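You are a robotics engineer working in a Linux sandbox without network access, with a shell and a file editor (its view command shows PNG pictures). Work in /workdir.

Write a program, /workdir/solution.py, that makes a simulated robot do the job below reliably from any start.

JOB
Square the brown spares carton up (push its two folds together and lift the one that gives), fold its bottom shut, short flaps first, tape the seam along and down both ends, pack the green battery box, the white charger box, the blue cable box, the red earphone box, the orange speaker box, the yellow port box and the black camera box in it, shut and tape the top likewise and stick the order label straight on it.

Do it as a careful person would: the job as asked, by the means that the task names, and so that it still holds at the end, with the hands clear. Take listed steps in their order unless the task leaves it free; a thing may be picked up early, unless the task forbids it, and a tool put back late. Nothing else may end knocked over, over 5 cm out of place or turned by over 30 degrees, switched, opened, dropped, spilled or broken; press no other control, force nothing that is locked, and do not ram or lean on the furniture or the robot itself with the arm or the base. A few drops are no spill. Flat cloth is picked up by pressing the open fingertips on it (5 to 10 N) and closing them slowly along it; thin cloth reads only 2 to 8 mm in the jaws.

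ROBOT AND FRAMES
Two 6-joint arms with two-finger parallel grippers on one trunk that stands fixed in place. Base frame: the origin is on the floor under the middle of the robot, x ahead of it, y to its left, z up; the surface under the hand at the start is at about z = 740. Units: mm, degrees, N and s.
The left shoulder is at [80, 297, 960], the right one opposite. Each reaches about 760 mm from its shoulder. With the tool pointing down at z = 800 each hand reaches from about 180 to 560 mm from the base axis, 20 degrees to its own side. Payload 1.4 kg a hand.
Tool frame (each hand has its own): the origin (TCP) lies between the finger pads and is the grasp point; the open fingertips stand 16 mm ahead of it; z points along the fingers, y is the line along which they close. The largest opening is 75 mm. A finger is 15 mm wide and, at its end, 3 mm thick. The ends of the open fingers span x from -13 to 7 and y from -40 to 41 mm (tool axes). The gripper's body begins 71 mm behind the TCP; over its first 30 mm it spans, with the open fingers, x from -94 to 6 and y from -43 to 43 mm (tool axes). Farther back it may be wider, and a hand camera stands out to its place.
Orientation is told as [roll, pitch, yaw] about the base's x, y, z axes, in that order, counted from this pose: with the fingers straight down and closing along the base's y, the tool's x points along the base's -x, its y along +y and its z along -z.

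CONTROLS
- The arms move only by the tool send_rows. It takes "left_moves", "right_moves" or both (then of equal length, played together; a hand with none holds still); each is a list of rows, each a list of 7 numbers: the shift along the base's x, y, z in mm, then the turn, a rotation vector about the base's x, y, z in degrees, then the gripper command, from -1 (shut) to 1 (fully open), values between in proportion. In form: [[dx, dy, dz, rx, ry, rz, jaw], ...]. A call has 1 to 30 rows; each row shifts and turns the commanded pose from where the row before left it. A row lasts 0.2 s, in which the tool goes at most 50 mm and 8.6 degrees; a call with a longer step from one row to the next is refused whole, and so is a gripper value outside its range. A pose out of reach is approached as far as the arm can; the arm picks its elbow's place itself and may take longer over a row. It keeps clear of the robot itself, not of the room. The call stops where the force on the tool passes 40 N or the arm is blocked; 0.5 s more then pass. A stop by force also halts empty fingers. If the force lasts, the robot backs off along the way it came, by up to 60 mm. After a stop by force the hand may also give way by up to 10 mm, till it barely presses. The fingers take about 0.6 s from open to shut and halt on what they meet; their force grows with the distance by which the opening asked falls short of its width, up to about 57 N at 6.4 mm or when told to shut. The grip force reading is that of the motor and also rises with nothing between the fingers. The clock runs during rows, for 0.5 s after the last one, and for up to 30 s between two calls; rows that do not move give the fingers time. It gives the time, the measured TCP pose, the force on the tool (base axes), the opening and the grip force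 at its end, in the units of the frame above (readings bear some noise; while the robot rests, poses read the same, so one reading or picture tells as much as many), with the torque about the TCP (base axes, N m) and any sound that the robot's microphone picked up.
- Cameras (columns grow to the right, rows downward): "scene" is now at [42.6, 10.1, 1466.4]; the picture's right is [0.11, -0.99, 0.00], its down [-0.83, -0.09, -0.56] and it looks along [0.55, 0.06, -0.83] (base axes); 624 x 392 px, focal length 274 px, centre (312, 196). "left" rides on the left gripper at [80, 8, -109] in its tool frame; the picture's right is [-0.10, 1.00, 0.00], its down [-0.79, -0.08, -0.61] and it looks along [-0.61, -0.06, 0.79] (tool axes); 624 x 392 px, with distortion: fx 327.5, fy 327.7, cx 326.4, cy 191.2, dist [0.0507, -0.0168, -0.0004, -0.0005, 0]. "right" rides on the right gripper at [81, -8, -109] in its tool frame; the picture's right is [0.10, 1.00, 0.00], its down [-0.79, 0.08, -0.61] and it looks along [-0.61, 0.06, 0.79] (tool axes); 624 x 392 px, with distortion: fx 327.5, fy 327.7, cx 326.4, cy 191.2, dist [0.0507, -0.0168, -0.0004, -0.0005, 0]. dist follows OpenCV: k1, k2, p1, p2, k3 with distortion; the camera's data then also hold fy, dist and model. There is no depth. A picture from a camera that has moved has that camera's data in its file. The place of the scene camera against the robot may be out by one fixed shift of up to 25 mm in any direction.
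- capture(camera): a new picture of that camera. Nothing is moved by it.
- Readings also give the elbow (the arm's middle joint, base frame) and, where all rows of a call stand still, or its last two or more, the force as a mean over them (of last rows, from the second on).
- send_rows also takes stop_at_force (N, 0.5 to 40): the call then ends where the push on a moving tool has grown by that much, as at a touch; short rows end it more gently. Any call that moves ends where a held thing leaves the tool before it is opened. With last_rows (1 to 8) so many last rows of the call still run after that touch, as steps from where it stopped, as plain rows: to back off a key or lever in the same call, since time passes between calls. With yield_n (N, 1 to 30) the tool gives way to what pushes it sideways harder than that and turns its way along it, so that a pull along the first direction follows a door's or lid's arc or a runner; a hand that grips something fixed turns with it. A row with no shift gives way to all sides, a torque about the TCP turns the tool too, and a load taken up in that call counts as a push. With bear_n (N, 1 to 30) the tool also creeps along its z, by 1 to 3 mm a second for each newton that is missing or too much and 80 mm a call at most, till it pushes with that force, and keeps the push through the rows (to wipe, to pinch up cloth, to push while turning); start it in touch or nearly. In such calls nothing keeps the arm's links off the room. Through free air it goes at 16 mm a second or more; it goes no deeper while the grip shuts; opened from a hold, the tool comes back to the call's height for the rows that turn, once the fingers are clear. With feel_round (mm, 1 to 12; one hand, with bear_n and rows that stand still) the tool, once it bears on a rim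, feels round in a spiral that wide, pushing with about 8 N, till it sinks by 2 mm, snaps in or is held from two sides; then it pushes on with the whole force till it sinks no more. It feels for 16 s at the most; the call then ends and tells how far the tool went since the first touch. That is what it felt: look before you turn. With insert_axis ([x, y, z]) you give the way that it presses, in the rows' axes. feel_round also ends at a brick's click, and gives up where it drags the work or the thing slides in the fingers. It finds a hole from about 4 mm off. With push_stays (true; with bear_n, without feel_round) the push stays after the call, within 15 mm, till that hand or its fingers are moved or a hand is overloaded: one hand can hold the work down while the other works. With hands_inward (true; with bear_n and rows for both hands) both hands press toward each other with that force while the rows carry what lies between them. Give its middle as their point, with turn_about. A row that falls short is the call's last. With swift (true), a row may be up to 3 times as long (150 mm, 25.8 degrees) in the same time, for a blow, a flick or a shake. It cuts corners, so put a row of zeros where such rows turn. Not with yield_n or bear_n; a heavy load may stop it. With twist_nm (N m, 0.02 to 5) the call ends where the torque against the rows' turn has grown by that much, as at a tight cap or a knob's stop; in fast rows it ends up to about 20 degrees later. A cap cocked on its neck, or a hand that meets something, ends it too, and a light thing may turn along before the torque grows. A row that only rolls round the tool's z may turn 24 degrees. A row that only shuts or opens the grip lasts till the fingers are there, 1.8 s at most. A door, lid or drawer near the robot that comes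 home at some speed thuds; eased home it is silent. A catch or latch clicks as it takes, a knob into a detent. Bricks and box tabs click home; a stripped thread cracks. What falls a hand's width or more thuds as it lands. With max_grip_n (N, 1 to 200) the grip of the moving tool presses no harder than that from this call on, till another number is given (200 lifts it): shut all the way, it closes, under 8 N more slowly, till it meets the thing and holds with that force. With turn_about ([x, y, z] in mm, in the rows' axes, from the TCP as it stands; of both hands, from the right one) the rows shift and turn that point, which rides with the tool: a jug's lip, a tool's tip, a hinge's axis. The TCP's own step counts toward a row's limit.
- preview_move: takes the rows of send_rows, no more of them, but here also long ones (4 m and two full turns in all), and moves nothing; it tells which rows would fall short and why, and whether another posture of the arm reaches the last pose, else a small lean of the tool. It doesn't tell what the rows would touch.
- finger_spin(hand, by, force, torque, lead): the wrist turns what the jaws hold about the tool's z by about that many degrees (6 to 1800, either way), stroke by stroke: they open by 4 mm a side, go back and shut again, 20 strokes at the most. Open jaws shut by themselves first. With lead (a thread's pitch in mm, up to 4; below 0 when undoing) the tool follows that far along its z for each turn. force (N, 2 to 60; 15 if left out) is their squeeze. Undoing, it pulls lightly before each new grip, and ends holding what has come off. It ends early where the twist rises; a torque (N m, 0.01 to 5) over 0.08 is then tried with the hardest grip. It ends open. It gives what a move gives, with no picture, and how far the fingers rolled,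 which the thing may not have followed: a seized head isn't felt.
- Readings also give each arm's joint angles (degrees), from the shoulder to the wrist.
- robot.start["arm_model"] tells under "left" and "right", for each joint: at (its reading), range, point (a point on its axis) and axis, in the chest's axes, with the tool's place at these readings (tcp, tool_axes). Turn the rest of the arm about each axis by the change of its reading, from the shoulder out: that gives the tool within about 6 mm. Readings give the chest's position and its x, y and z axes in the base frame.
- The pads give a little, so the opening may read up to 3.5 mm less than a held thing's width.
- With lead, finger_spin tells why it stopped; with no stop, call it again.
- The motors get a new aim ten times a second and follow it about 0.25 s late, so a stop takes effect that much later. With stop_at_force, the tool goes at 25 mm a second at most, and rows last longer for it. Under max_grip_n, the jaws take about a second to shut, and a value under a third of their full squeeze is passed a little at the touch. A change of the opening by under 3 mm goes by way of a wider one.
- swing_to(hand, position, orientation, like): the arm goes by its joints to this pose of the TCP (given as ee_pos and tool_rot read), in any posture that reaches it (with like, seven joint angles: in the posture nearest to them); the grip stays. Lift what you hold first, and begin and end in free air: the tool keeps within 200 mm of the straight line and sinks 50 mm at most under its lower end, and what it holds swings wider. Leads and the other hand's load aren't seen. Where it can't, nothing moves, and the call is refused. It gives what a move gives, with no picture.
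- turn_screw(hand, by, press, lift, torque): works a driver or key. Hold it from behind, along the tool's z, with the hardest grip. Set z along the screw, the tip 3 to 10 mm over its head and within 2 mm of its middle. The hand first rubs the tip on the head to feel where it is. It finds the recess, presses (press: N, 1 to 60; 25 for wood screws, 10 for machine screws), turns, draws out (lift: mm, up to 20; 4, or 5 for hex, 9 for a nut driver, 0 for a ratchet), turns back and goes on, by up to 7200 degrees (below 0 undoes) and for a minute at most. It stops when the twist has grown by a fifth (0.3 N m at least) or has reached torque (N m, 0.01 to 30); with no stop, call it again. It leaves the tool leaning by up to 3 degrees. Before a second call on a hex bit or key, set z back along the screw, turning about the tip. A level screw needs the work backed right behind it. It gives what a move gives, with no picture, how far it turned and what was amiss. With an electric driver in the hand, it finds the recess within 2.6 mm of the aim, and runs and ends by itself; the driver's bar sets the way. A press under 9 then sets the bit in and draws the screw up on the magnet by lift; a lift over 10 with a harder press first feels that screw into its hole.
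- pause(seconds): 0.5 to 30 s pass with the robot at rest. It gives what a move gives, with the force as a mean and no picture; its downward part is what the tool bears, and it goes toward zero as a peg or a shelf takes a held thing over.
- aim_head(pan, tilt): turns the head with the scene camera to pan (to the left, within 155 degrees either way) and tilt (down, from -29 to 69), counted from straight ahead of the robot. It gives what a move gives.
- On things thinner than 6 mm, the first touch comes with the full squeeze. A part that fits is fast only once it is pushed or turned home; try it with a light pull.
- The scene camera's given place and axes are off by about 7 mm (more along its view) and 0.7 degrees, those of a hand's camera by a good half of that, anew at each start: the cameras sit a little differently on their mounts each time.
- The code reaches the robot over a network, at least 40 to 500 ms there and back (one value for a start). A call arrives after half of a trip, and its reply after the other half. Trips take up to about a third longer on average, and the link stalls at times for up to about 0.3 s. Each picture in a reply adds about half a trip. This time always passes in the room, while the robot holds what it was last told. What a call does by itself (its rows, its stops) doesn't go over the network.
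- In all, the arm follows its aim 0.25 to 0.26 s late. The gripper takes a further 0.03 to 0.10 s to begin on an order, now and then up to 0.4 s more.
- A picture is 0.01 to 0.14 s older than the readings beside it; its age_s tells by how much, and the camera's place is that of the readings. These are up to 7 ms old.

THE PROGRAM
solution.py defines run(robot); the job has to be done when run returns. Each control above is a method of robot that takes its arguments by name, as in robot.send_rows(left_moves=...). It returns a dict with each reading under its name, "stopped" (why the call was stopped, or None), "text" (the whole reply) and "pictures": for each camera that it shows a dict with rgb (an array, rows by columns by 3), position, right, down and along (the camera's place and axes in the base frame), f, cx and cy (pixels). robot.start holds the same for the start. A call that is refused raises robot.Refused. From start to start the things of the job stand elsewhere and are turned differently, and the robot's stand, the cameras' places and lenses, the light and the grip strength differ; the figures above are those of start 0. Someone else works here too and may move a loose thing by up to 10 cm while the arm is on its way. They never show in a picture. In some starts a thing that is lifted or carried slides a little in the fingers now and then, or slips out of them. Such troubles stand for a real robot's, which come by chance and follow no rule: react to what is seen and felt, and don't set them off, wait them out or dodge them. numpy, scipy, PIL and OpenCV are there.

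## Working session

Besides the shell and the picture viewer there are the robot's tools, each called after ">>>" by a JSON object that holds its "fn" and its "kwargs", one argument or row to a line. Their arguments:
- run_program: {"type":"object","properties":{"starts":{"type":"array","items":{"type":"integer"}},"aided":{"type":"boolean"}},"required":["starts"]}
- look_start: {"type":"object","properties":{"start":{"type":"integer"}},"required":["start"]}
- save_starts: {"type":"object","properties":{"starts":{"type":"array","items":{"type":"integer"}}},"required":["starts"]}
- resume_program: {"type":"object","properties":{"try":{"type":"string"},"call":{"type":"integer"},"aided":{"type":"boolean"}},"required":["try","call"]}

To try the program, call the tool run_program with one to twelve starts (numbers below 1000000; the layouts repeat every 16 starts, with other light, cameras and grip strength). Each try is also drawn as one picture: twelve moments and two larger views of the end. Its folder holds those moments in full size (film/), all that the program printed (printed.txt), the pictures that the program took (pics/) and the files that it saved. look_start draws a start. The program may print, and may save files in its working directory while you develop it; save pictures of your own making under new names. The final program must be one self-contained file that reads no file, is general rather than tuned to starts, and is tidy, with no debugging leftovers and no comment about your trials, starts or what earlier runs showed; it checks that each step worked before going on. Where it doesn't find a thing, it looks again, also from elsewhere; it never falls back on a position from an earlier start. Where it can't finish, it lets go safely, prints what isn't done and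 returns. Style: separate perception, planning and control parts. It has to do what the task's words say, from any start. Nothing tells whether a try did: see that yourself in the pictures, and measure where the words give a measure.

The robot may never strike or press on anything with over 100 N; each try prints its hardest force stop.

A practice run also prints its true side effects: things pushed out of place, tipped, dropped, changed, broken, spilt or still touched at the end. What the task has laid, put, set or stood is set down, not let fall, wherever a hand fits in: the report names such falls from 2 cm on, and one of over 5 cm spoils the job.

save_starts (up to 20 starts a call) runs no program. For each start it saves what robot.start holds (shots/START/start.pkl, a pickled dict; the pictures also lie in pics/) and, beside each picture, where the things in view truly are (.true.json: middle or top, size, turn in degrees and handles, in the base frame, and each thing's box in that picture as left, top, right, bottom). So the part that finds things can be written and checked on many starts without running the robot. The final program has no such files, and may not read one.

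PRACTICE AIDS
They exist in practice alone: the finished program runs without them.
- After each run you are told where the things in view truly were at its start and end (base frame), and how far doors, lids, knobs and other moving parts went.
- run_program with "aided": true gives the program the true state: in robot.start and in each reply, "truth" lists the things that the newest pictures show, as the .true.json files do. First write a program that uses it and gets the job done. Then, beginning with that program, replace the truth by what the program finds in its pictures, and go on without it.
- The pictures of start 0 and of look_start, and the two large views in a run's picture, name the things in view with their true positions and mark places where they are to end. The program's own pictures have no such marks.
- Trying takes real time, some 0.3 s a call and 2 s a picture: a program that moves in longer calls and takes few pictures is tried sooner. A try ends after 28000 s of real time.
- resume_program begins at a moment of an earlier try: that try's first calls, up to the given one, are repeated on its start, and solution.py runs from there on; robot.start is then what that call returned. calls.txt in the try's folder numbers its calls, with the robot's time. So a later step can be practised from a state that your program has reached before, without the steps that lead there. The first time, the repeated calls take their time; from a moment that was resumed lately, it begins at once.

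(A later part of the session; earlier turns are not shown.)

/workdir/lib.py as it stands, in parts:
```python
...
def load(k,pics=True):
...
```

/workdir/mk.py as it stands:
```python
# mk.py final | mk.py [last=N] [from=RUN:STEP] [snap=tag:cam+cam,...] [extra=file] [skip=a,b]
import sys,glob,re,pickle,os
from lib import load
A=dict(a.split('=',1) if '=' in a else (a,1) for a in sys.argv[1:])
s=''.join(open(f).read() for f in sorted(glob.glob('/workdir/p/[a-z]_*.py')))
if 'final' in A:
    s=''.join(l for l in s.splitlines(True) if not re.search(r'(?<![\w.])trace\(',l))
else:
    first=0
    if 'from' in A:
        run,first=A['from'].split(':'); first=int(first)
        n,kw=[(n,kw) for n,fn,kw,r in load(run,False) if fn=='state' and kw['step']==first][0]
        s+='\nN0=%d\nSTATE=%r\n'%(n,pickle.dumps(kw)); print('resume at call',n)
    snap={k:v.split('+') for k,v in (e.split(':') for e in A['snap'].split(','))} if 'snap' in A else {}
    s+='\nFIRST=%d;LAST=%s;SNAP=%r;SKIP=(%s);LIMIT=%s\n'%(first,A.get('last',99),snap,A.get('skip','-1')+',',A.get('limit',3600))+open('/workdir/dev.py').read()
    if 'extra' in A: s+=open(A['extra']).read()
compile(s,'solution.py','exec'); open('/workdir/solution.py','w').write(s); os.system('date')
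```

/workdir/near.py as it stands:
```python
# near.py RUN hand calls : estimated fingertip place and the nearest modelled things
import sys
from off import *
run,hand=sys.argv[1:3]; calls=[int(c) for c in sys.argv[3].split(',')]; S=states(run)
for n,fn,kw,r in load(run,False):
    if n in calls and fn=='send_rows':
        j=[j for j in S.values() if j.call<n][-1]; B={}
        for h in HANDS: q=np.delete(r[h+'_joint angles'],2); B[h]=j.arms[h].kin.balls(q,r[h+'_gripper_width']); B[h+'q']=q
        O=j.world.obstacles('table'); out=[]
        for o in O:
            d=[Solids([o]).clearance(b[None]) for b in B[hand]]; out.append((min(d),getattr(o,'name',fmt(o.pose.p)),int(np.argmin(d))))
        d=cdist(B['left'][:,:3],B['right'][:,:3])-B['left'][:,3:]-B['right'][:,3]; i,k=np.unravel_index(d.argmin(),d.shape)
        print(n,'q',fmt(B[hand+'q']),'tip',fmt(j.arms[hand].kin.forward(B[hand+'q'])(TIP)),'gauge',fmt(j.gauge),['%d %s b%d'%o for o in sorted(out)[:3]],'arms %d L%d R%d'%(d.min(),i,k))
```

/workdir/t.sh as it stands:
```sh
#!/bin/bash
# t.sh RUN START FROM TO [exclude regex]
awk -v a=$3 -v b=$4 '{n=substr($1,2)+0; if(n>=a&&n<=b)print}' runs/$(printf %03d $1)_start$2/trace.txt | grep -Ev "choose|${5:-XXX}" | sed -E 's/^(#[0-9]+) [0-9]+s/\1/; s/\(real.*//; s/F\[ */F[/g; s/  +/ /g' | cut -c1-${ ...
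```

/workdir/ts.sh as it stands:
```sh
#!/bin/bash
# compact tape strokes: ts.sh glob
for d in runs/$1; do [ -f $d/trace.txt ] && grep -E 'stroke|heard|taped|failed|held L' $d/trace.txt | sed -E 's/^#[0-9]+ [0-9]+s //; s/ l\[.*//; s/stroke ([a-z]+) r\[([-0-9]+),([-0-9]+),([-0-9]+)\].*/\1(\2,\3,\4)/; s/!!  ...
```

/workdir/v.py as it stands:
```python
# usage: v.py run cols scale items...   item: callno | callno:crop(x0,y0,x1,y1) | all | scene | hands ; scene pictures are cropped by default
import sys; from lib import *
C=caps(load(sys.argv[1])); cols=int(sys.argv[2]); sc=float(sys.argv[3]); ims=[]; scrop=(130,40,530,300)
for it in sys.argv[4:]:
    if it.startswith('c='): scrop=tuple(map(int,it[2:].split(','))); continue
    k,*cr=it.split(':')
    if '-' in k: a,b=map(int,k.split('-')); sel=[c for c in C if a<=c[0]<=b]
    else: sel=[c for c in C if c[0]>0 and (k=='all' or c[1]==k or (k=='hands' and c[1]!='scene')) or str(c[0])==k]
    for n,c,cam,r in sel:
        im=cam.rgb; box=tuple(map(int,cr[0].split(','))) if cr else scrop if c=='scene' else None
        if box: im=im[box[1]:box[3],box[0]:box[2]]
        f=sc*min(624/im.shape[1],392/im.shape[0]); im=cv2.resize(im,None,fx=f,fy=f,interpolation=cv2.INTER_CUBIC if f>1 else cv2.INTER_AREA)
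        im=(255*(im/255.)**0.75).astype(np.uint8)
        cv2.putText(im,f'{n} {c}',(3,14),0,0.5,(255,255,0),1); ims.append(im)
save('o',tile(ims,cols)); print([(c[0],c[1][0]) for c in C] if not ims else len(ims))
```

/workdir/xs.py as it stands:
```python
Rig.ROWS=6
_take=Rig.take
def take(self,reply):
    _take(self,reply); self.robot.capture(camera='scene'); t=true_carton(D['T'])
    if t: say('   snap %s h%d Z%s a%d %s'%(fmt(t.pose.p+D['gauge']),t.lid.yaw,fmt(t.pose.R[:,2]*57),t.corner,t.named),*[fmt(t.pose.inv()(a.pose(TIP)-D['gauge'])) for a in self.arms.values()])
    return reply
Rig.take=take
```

View /workdir/runs/051_start39/film.png

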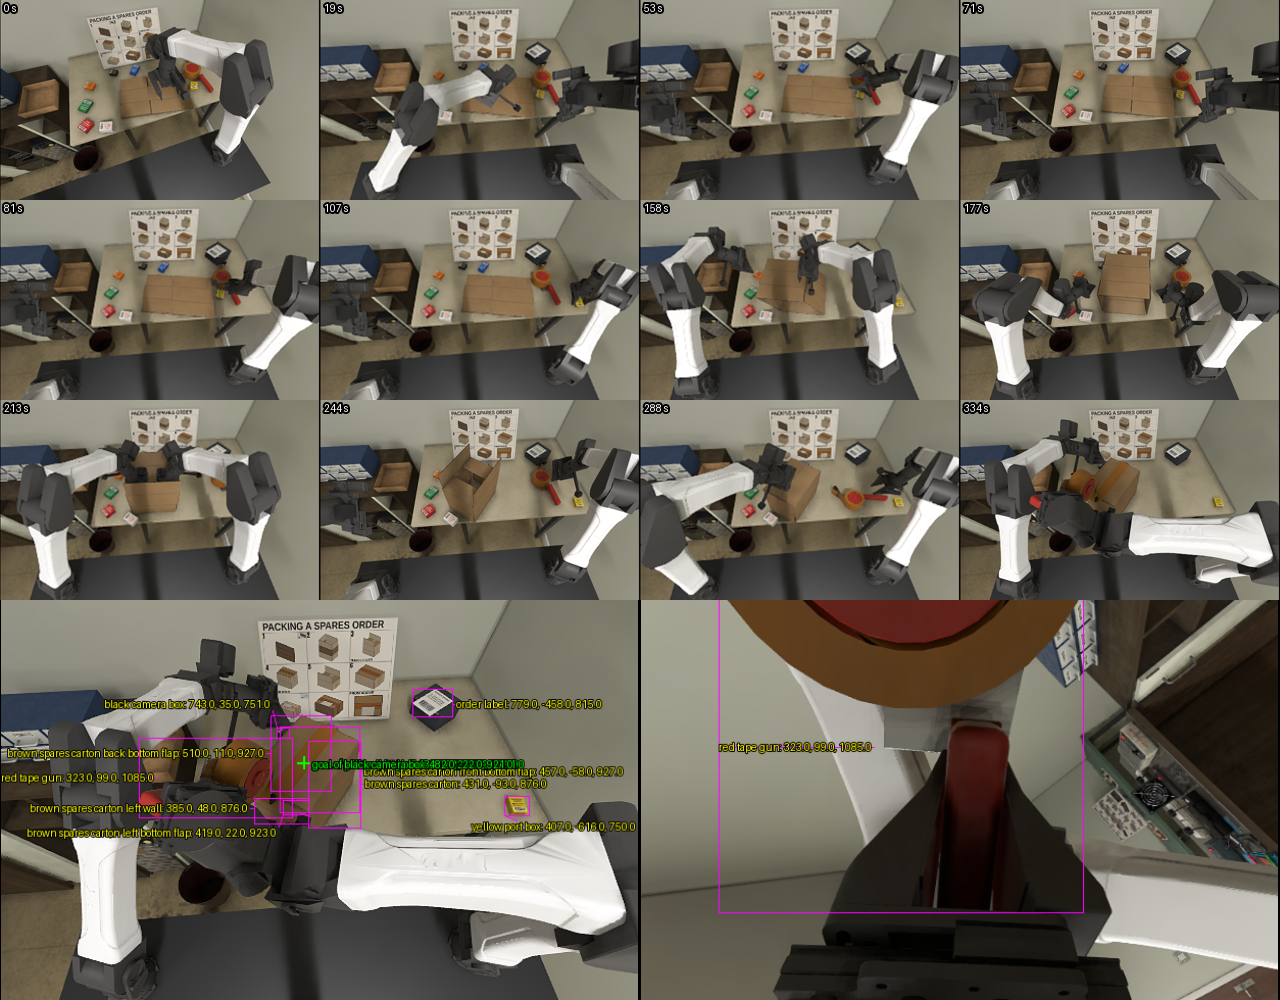

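```bash
cd /workdir
./ts.sh '051_*' | cut -c1-420; W=200 ./t.sh 51 42 358 388 'long '; W=200 ./t.sh 51 47 63 85
```

```text
FAIL stopped in row 22 (left h 
051_34 stuck(141,-2,-58) r r up(128,-2,6) (123,-3,7) (118,-2,8) (114,1,11) r, r on(90,-1,11) r, r, r, r along(-107,2,12) r round(-135,1,-22) r down(-135,3,-51) snap cut(-133,1,-53) taped (1.00 1.00 1.00) FAIL the green box cannot be t FAIL the green box cannot be t FAIL the green box cannot be t FAIL the green box cannot be t 
051_35 stuck(139,1,-55) r r up(130,-2,10) (122,-1,9) (116,-1,11) (110,0,13) r, r on(85,-2,10) r, r, r, r along(-107,7,12) r round(-136,5,-21) r down(-136,5,-50) snap cut(-136,5,-49) taped (1.00 1.00 1.00) FAIL the green box cannot be t FAIL the green box cannot be t FAIL the green box cannot be t FAIL the green box cannot be t FAIL stopped in row 22 (left h 
051_36 stuck(138,1,-54) r r up(130,-2,8) (124,-3,8) (119,0,10) (115,1,15) (109,1,16) r, r on(91,-4,12) r, r, r, r along(-110,7,10) r round(-140,4,-22) r down(-139,4,-53) snap cut(-140,4,-52) taped (1.00 1.00 1.00) FAIL the left hand fell short  FAIL the black box is not in t 
051_36 r stuck(138,-1,-48) r r up(130,-3,8) (122,-2,9) (117,-3,8) (115,-2,10) (110,-1,11) r, r on(89,1,12) r, r, r, r along(-106,3,10) r round(-138,1,-28) r down(-138,0,-47) r, snap cut(-137,2,-41) taped (1.00 1.00 1.00) FAIL there is no room to lay t FAIL there is no room to lay t FAIL there is no room to lay t FAIL there is no room to lay t 
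051_38 stuck(141,1,-56) r r up(131,-3,7) (123,-3,8) (119,1,11) (114,1,12) r, r on(90,0,12) r, r, r, r along(-106,6,13) r round(-135,1,-22) r down(-135,1,-53) snap cut(-134,-1,-55) taped (1.00 1.00 1.00) FAIL the black box is never wh FAIL the black box is never wh FAIL the black box is never wh FAIL the black box is never wh 
051_39 stuck(136,-2,-61) r r up(127,-2,4) (123,-2,4) (116,1,9) (112,-1,8) (107,1,11) r, r on(90,0,9) r, r, r, r along(-104,2,8) FAIL the right hand fell short FAIL stopped in row 1 (right h 
051_42 stuck(138,1,-54) r r up(131,-1,13) (123,-3,9) (118,-2,9) (116,-1,14) (110,0,15) r, r on(88,-1,12) r, r, r, r along(-106,1,12) r round(-136,0,-24) r down(-137,-2,-56) snap cut(-136,-1,-57) taped (1.00 1.00 1.00) 
051_42 stuck(137,-9,-55) FAIL the tape has not taken on 
051_42 r, snap, r stuck(139,-2,-50) r r up(131,-3,11) (125,-4,10) (121,-3,10) (114,-5,11) r, r on(89,-1,14) r, r, r, r along(-104,3,14) r round(-137,-1,-25) r down(-138,-1,-46) snap cut(-137,0,-40) FAIL stopped in row 3 (right h 
051_42 r stuck(141,-1,-51) snap, r r up(131,0,10) (124,-4,8) (120,-2,11) (112,-3,11) r, r on(90,-1,14) r, r, r, r along(-107,4,13) r round(-136,-2,-25) r down(-135,-3,-46) snap cut(-135,0,-41) FAIL stopped in row 3 (right h 
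051_42 r stuck(142,-1,-50) r r up(131,-2,9) (127,-3,9) (123,-1,13) (116,-2,15) r on(138,-42,-8) snap failed the tape has torn failed the carton has moved 
#364 held L(miss[0,-5,5] F[3.1 -0.7 -16.4] w37.6)
#367 gun 2 0.69 0.67 [377,-364,769]/93(e-7,4,0/1)
#369 took R(miss[-1,-2,-1] F[0.2 0.5 -0. ] w21.7) 24
#372 stroke near r[140,-10,-57] F[0.2 0.7 0.8] l[-47,17,6] F[3.6 0.9 -17.2]
#373 stroke stuck r[137,-9,-55] F[-5.5 0.1 1. ] l[-48,19,5] F[6. 0.5 -16.1]
#375 failed the tape has not taken on the carton
#381 put R(miss[0,17,16] F[0.5 -0.5 -10.7] w22.2)
#387 carton 3 0.82 0.64 [411,22,792] h-27 Z[0,0,1] a88 f[90,90,57,57] TRUE e[-1,-1,0] r[0,0,1] a88 bt53 ft53 lt89 rt88
#388 gun 1 0.69 0.90 [377,-343,769]/94(e-7,6,0/2)
#63 squeezed L(miss[-6,-1,-4] F[0.2 -0.9 2.5] w0.0) R(miss[-6,13,5] F[0.2 1.1 -3.5] w49.1)
#65 overbent R(miss[-7,-2,2] F[1.1 0.6 -6.5] w48.0)
#71 carton 3 0.87 0.69 [445,-18,828] h-75 Z[1,0,0] a92 f[0,0,0,0] TRUE e[-3,-2,0] r[0,0,0] a93 
#71 == 4 stand the carton bottom up 
#73 carton 1 0.82 0.77 [448,-17,828] h-74 Z[1,0,0] a92 f[0,0,0,0] TRUE e[0,-2,0] r[0,0,0] a93 
#74 pinched L(miss[1,-1,3] F[5.5 -8.1 -2.1] w0.0) R(miss[-4,1,-2] F[-2.3 6. 0.6] w0.0)
#75 carried L(miss[1,-10,7] F[-0.2 -5.4 -0.8] w0.0) R(miss[-1,5,7] F[-0.4 6.8 -1.6] w0.0)
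#80 carton 3 0.72 0.52 [462,-13,876] h-66 Z[0,0,-1] a74 f[4,0,8,1] TRUE e[-1,17,-1] r[0,0,0] a61 
#82 carton 1 0.77 0.98 [464,-32,876] h-66 Z[0,0,-1] a61 f[1,0,0,1] TRUE e[1,-1,-1] r[0,0,0] a61 
#82 failed the carton has moved
#85 end real 164 cpu 4
```

```bash
cd /workdir && cat > a1.py <<'EOF'
from lib import *
import numpy as np
for n,fn,kw,r in load('51_42',False):
    if (365<=n<=382 or 398<=n<=406) and fn=='send_rows': print(n,len(kw.get('right_moves',[])),np.delete(r['right_joint angles'],2).round().astype(int),np.round(r['right_wrist_force']).astype(int),r['right_moment'],r['right_gripper_width'],r.get('heard',''))
EOF
python3 a1.py; grep -E "stroke near|gun 2" runs/051_start42/trace.txt | cut -c1-80; ls runs/051_start42/film; python3 v.py 51_42 2 1 366 367 385 387 >/dev/null
```

```text
365 16 [-27  31  94  55  86  62] [-6  4  0] [0.02, -0.07, -0.06] 47.9 
368 9 [-27  41 102  38  86  61] [0 0 2] [0.05, 0.02, -0.04] 47.9 
369 4 [-27  41 102  38  86  61] [0 0 5] [-0.15, 0.27, 0.01] 21.7 
370 6 [-26  31  95  54  85  61] [ 1  0 -6] [-0.28, -0.18, -0.06] 21.7 
371 29 [ 20  13 105 -24  48 -24] [ 4  2 -2] [-0.05, 0.37, -0.1] 21.7 
372 12 [ 18  24 115 -44  47 -17] [ 6  1 -5] [-0.09, 0.22, -0.01] 21.7 
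373 7 [ 20  22 118 -45  49 -16] [10  0 -7] [-0.48, -0.71, -0.24] 21.7 
374 3 [ 20  20 117 -42  50 -16] [ 5 -5 -8] [-0.38, -0.75, -0.24] 21.7 
375 9 [ 23  12 116 -35  53 -23] [ 6  3 -5] [0.11, 0.17, 0.03] 21.7 
376 3 [ 23  12 116 -35  53 -23] [-6 -3 -6] [0.0, 0.04, 0.05] 21.7 
377 5 [ 23   9 108 -22  54 -23] [ 1  1 -8] [-0.02, 0.07, 0.02] 21.7 
378 0 [ 23   8 107 -21  54 -23] [ 0  0 -9] [-0.03, 0.02, 0.06] 21.7 
379 30 [-27  31  94  55  85  61] [ 0  0 -3] [-0.25, -0.19, 0.02] 21.7 
380 4 [-27  38 100  44  80  61] [-1  0  3] [0.83, -0.1, 0.15] 21.2 
381 3 [-27  40 101  41  80  61] [ 0 -1  4] [0.78, -0.12, 0.15] 22.2 
382 6 [-27  40 101  39  85  62] [ 1 -1  1] [0.08, 0.06, 0.08] 47.5 
400 9 [-27  44  99  42  80  59] [1 0 2] [0.11, 0.07, -0.07] 47.7 
401 4 [-27  44  99  42  80  59] [2 0 5] [-0.26, 0.31, -0.05] 21.8 
402 6 [-26  34  92  58  80  59] [ 0  1 -6] [-0.32, -0.21, -0.1] 21.8 
403 30 [ 21  14  99 -10  52 -29] [ 7  3 -2] [0.1, 0.35, -0.07] 21.8 
404 12 [ 19  22 111 -29  50 -23] [ 8  2 -5] [0.05, 0.18, 0.06] 21.8 
405 7 [ 21  20 113 -30  50 -22] [11  0 -5] [-0.4, -0.82, 0.1] 21.8 rip, snap, rip
406 3 [ 21  18 112 -27  50 -22] [ 7 -3 -9] [-0.31, -0.89, 0.17] 21.8 rip
#94 242s gun 2 0.65 0.70 [441,-308,769]/5(e1,4,0/1)
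#111 270s gun 2 0.66 0.65 [442,-332,769]/6(e1,3,0/0)
#137 323s gun 2 0.70 0.63 [378,-358,769]/91(e-7,4,0/2)
#142 340s stroke near r[144,-4,-61] F[0.2 0.2 0.7] l[-43,18,7] F[  0.7   0.2 -13
#367 865s gun 2 0.69 0.67 [377,-364,769]/93(e-7,4,0/1)
#372 882s stroke near r[140,-10,-57] F[0.2 0.7 0.8] l[-47,17,6] F[  3.6   0.9 -1
#399 940s gun 2 0.68 0.65 [376,-346,769]/94(e-8,4,0/2)
#404 958s stroke near r[145,-8,-55] F[0.1 0.9 0.3] l[-44,17,6] F[  0.5   0.4 -13
#448 1053s gun 2 0.68 0.68 [375,-346,769]/95(e-8,4,0/2)
#453 1070s stroke near r[145,-6,-55] F[0.1 0.5 0.3] l[-45,17,6] F[  1.5   0.4 -1
#496 1163s gun 2 0.67 0.64 [373,-332,769]/99(e-8,3,0/1)
#501 1180s stroke near r[142,-6,-57] F[-0.2 -0.9  2.2] l[-45,16,6] F[  2.2   0.6
00_0s.png
01_83s.png
02_178s.png
03_324s.png
04_485s.png
05_626s.png
06_791s.png
07_918s.png
08_994s.png
09_1053s.png
10_1142s.png
11_1232s.png
```

View /workdir/pics/o.png

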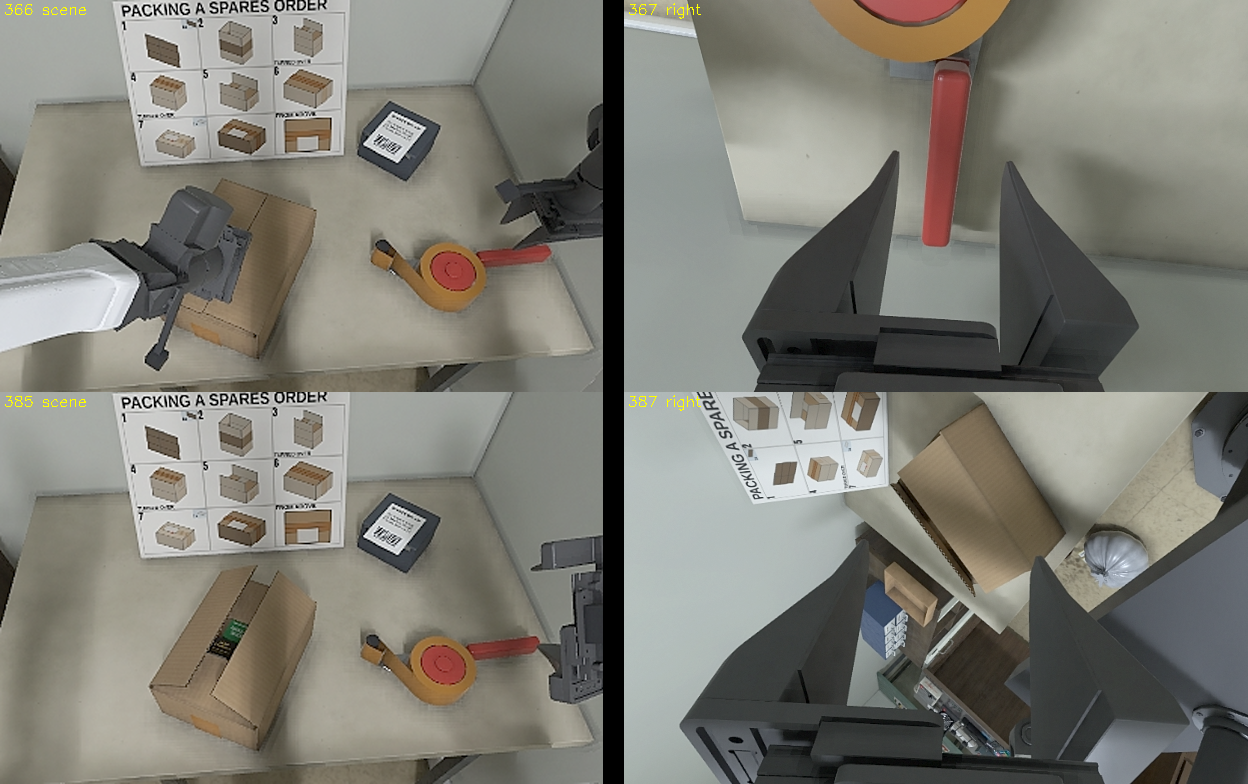

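```bash
cd /workdir && grep -E "choose.*pinch" runs/051_*/trace.txt | sed -E 's/runs.051_start//; s/.trace.txt:#[0-9]+ [0-9]+s choose//; s/pinching \(\(0 \(//' | awk '{printf "%s | ", $0} NR%2==0 {print ""}' | grep -- "-28" ; grep -A8 "== 4" runs/0[45]*/trace.txt | grep -E "carton 3" | sed -E 's/runs.0//; s/_start/_/; s/.trace.txt-#[0-9]+ [0-9]+s carton 3//' | cut -c1-110; python3 mk.py from=51_47:4 last=4 extra=xs.py limit=900
```

```text
34 left -28 0 0) -0.04) 37 -70 5) 13 | 34 right -28 0 0) -0.04) 24 -65 5) 10 | 
34 left -28 0 0) -0.04) 37 -65 15) 14 | 34 right -28 0 0) -0.04) 24 -70 10) 10 | 
35 left -28 0 0) -0.04) 24 -65 5) 10 | 35 right -28 0 0) -0.04) 37 -75 5) 14 | 
35 left -28 0 0) -0.04) 37 -65 15) 10 | 35 right -28 0 0) -0.04) 37 -60 20) 9 | 
36 left -28 0 0) -0.04) 37 -70 10) 10 | 36 right -28 0 0) -0.04) 24 -40 10) -1.08 | 
36 left -28 0 0) -0.04) 37 -60 15) 11 | 36 right -28 0 0) -0.04) 37 -65 5) 11 | 
36 left -28 0 0) -0.04) 37 -60 20) 11 | 36 right -28 0 0) -0.04) 37 -65 15) 9 | 
38 left -28 0 0) -0.04) 37 -50 10) 11 | 38 right -28 0 0) -0.04) 37 -55 10) 11 | 
38 left -28 0 0) -0.04) 37 -50 30) 11 | 38 right -28 0 0) -0.04) 37 -50 25) 9 | 
39 left -28 0 0) -0.04) 30 -75 0) 11 | 39 right -28 0 0) -0.04) 37 -70 -5) 13 | 
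42 left -28 0 0) -0.04) 37 -65 10) 11 | 42 right -28 0 0) -0.04) 37 -65 10) 13 | 
42 left -28 0 0) -0.04) 37 -60 20) 12 | 42 right -28 0 0) -0.04) 37 -65 15) 9 | 
47 left -28 0 0) -0.04) 24 -60 5) 11 | 47 right -28 0 0) -0.04) 37 -75 5) 12 | 
40_15 0.82 0.68 [427,-18,876] h-88 Z[0,0,-1] a88 f[4,0,-1,2] TRUE e[-2,2,-1] r[0,0,0] a87 
47_24 0.82 0.80 [409,22,876] h-91 Z[0,0,-1] a93 f[0,0,1,4] TRUE e[-1,1,-1] r[0,0,1] a92 
47_25 0.81 0.71 [421,-20,876] h-89 Z[0,0,-1] a89 f[1,1,0,-1] TRUE e[-2,-2,-1] r[0,0,0] a89 
47_28 0.89 0.71 [415,-19,876] h-90 Z[0,0,-1] a90 f[0,0,0,2] TRUE e[-2,-2,-1] r[0,0,0] a90 
47_30 0.85 0.74 [417,-21,876] h-89 Z[0,0,-1] a90 f[2,0,1,3] TRUE e[1,0,-1] r[0,0,0] a89 
47_33 0.78 0.67 [427,-21,876] h-90 Z[0,0,-1] a91 f[1,1,0,1] TRUE e[1,1,-1] r[0,0,-1] a90 
51_34 0.70 0.67 [373,29,876] h-98 Z[0,0,-1] a92 f[-1,4,0,1] TRUE e[1,0,-1] r[0,0,1] a92 
51_35 0.77 0.68 [414,-19,876] h-89 Z[0,0,-1] a89 f[3,1,3,-2] TRUE e[1,1,-1] r[0,0,0] a89 
51_36 0.87 0.61 [419,-21,828] h-90 Z[1,0,0] a90 f[0,0,0,0] TRUE e[-2,0,0] r[0,0,1] a90 
51_38 0.79 0.75 [408,20,876] h-89 Z[0,0,-1] a90 f[2,0,0,2] TRUE e[-1,0,-1] r[0,0,0] a90 
51_39 0.69 0.63 [486,-23,876] h-92 Z[0,0,-1] a93 f[1,2,2,1] TRUE e[-2,-3,-1] r[0,0,-1] a93 
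51_42 0.65 0.61 [326,18,876] h-91 Z[0,0,-1] a91 f[3,0,2,0] TRUE e[0,-1,-1] r[0,0,0] a91 
51_47 0.72 0.52 [462,-13,876] h-66 Z[0,0,-1] a74 f[4,0,8,1] TRUE e[-1,17,-1] r[0,0,0] a61 
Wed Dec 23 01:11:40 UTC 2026
resume at call 71
```

>>> {"fn": "resume_program", "kwargs": {
  "try": "051_start47",
  "call": 71,
  "aided": true
}}

```text
start 47: the program ran to its end; ended at 227 s after 50 calls; force stops 0; side effects: none; picture: runs/054_start47/film.png
truly, at the start (base frame, mm): brown spares carton middle [442.0, 14.0, 742.0], turned -76.0 degrees; green battery box middle [480.0, 229.0, 749.0], turned -152.0 degrees; brown spares carton inside top [398.0, 3.0, 828.0], turned -76.0 degrees; white charger box middle [363.0, 198.0, 757.0], turned -40.0 degrees; blue cable box middle [599.0, 231.0, 752.0], turned -86.0 degrees; red earphone box middle [333.0, 285.0, 754.0], turned -99.0 degrees; orange speaker box middle [536.0, 362.0, 753.0], turned -75.0 degrees; yellow port box middle [345.0, -327.0, 750.0], turned -100.0 degrees; black camera box middle [421.0, 325.0, 751.0], turned 45.0 degrees; order label middle [748.0, -350.0, 815.0], turned -127.0 degrees; brown spares carton front bottom flap middle [351.0, -9.0, 742.0], turned to 0.0 degrees (shut 90.0, open 0.0); brown spares carton left bottom flap middle [346.0, 26.0, 749.0], turned to 0.0 degrees (shut 90.0, open 0.0); brown spares carton back bottom flap middle [393.0, -174.0, 752.0], turned to 0.0 degrees (shut 90.0, open 0.0); brown spares carton left wall middle [433.0, 48.0, 749.0], turned to 2.0 degrees (shut 90.0, open 0.0); brown spares carton back wall middle [484.0, -151.0, 752.0], turned to 178.0 degrees (shut 90.0, open 0.0); brown spares carton left top flap middle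 [520.0, 70.0, 749.0], turned to 0.0 degrees (shut 90.0, open 0.0)
truly, at the end (base frame, mm): brown spares carton middle [343.0, -22.0, 876.0], turned -88.0 degrees; green battery box middle [479.0, 250.0, 749.0], turned -163.0 degrees; brown spares carton inside top [430.0, -19.0, 921.0], turned -88.0 degrees; white charger box middle [337.0, 392.0, 757.0], turned -71.0 degrees; blue cable box middle [599.0, 231.0, 752.0], turned -86.0 degrees; red earphone box middle [333.0, 285.0, 754.0], turned -99.0 degrees; orange speaker box middle [536.0, 362.0, 753.0], turned -75.0 degrees; yellow port box middle [345.0, -327.0, 750.0], turned -100.0 degrees; black camera box middle [421.0, 325.0, 751.0], turned 45.0 degrees; order label middle [748.0, -350.0, 815.0], turned -127.0 degrees; brown spares carton right bottom flap middle [434.0, -144.0, 966.0], turned to 0.0 degrees (shut 90.0, open 0.0); brown spares carton left bottom flap middle [426.0, 99.0, 966.0], turned to 0.4 degrees (shut 90.0, open 0.0); brown spares carton front bottom flap middle [343.0, -22.0, 970.0], turned to 0.6 degrees (shut 90.0, open 0.0); brown spares carton right wall middle [434.0, -144.0, 876.0], turned to 88.0 degrees (shut 90.0, open 0.0); brown spares carton left wall middle [426.0, 100.0, 876.0], turned to 88.0 degrees (shut 90.0, open 0.0); brown spares carton right top flap middle [434.0, -144.0, 787.0], turned to 0.0 degrees (shut 90.0, open 0.0)
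truly, parts that move: brown spares carton front bottom flap turns from 90 (shut) to 0 (open) degrees: 0 at the start, 0 to 0.7 on the way, 0.6 at the end; brown spares carton left bottom flap turns from 90 (shut) to 0 (open) degrees: 0 at the start, 0 to 0.4 on the way, 0.4 at the end; brown spares carton back bottom flap turns from 90 (shut) to 0 (open) degrees: 0 at the start, 0 to 0 on the way, 0 at the end; brown spares carton left wall turns from 90 (shut) to 0 (open) degrees: 2 at the start, 2 to 135 on the way, 88 at the end; brown spares carton back wall turns from 90 (shut) to 0 (open) degrees: 178 at the start, 45 to 178 on the way, 86 at the end; brown spares carton left top flap turns from 90 (shut) to 0 (open) degrees: 0 at the start, 0 to 0 on the way, -0 at the end; brown spares carton front top flap turns from 90 (shut) to 0 (open) degrees: 0 at the start, 0 to 0 on the way, 0 at the end; brown spares carton back top flap turns from 90 (shut) to 0 (open) degrees: 0 at the start, 0 to 0 on the way, 0 at the end
#121 225s end real 39 cpu 1
```

```bash
cd /workdir && W=130 ./t.sh 54 47 76 112
```

```text
#77 snap [448,-16,828] h-74 Z[55,15,0] a93 [228,47,-4] [-216,78,-39]
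#79 snap [448,-16,828] h-74 Z[55,15,0] a93 [185,11,-14] [-188,38,-25]
#81 snap [448,-16,828] h-74 Z[55,15,0] a93 [163,6,-31] [-160,23,-35]
#83 snap [448,-16,828] h-74 Z[55,15,0] a93 [162,7,-31] [-160,23,-35]
#84 carton 1 0.83 0.78 [448,-17,828] h-74 Z[1,0,0] a92 f[0,0,0,0] TRUE e[0,-1,0] r[0,0,0] a93 
#86 snap [448,-16,828] h-74 Z[55,15,0] a93 [142,-6,-30] [-141,7,-34]
#88 snap [448,-18,829] h-74 Z[55,15,0] a91 [126,-5,-30] [-124,2,-36]
#90 snap [448,-18,829] h-74 Z[55,15,0] a91 [125,-4,-30] [-123,3,-36]
#90 pinched L(miss[1,-1,1] F[3.7 -7.4 -1.1] w0.1) R(miss[-4,1,-2] F[-2.8 5.6 0.4] w0.0)
#92 snap [448,-18,859] h-77 Z[54,12,-13] a94 [112,69,-5] [-123,69,-17]
#94 snap [442,-19,880] h-80 Z[51,9,-24] a93 [113,49,-11] [-122,51,-20]
#96 snap [436,-19,894] h-83 Z[44,5,-36] a92 [116,31,-18] [-122,36,-24]
#98 snap [428,-21,902] h-85 Z[33,2,-46] a92 [121,16,-26] [-121,25,-31]
#100 snap [418,-21,902] h-87 Z[20,1,-53] a91 [124,4,-32] [-122,15,-35]
#102 snap [420,-21,895] h-89 Z[15,0,-55] a90 [125,-1,-34] [-122,6,-37]
#104 snap [427,-23,883] h-89 Z[7,0,-57] a88 [124,-2,-30] [-122,-1,-28]
#104 carried L(miss[5,-5,10] F[-0.8 -6.8 -2. ] w0.1) R(miss[-1,1,8] F[-0.7 7.7 -1.6] w0.0)
#106 snap [429,-23,876] h-88 Z[0,0,-57] a88 [160,-10,-41] [-157,-7,-46]
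#108 snap [429,-23,876] h-88 Z[0,0,-57] a88 [195,-30,-103] [-174,-33,-102]
#110 snap [429,-23,876] h-88 Z[0,0,-57] a88 [244,-60,-151] [-208,-70,-148]
#112 snap [429,-23,876] h-88 Z[0,0,-57] a88 [281,-94,-185] [-237,-109,-183]
```

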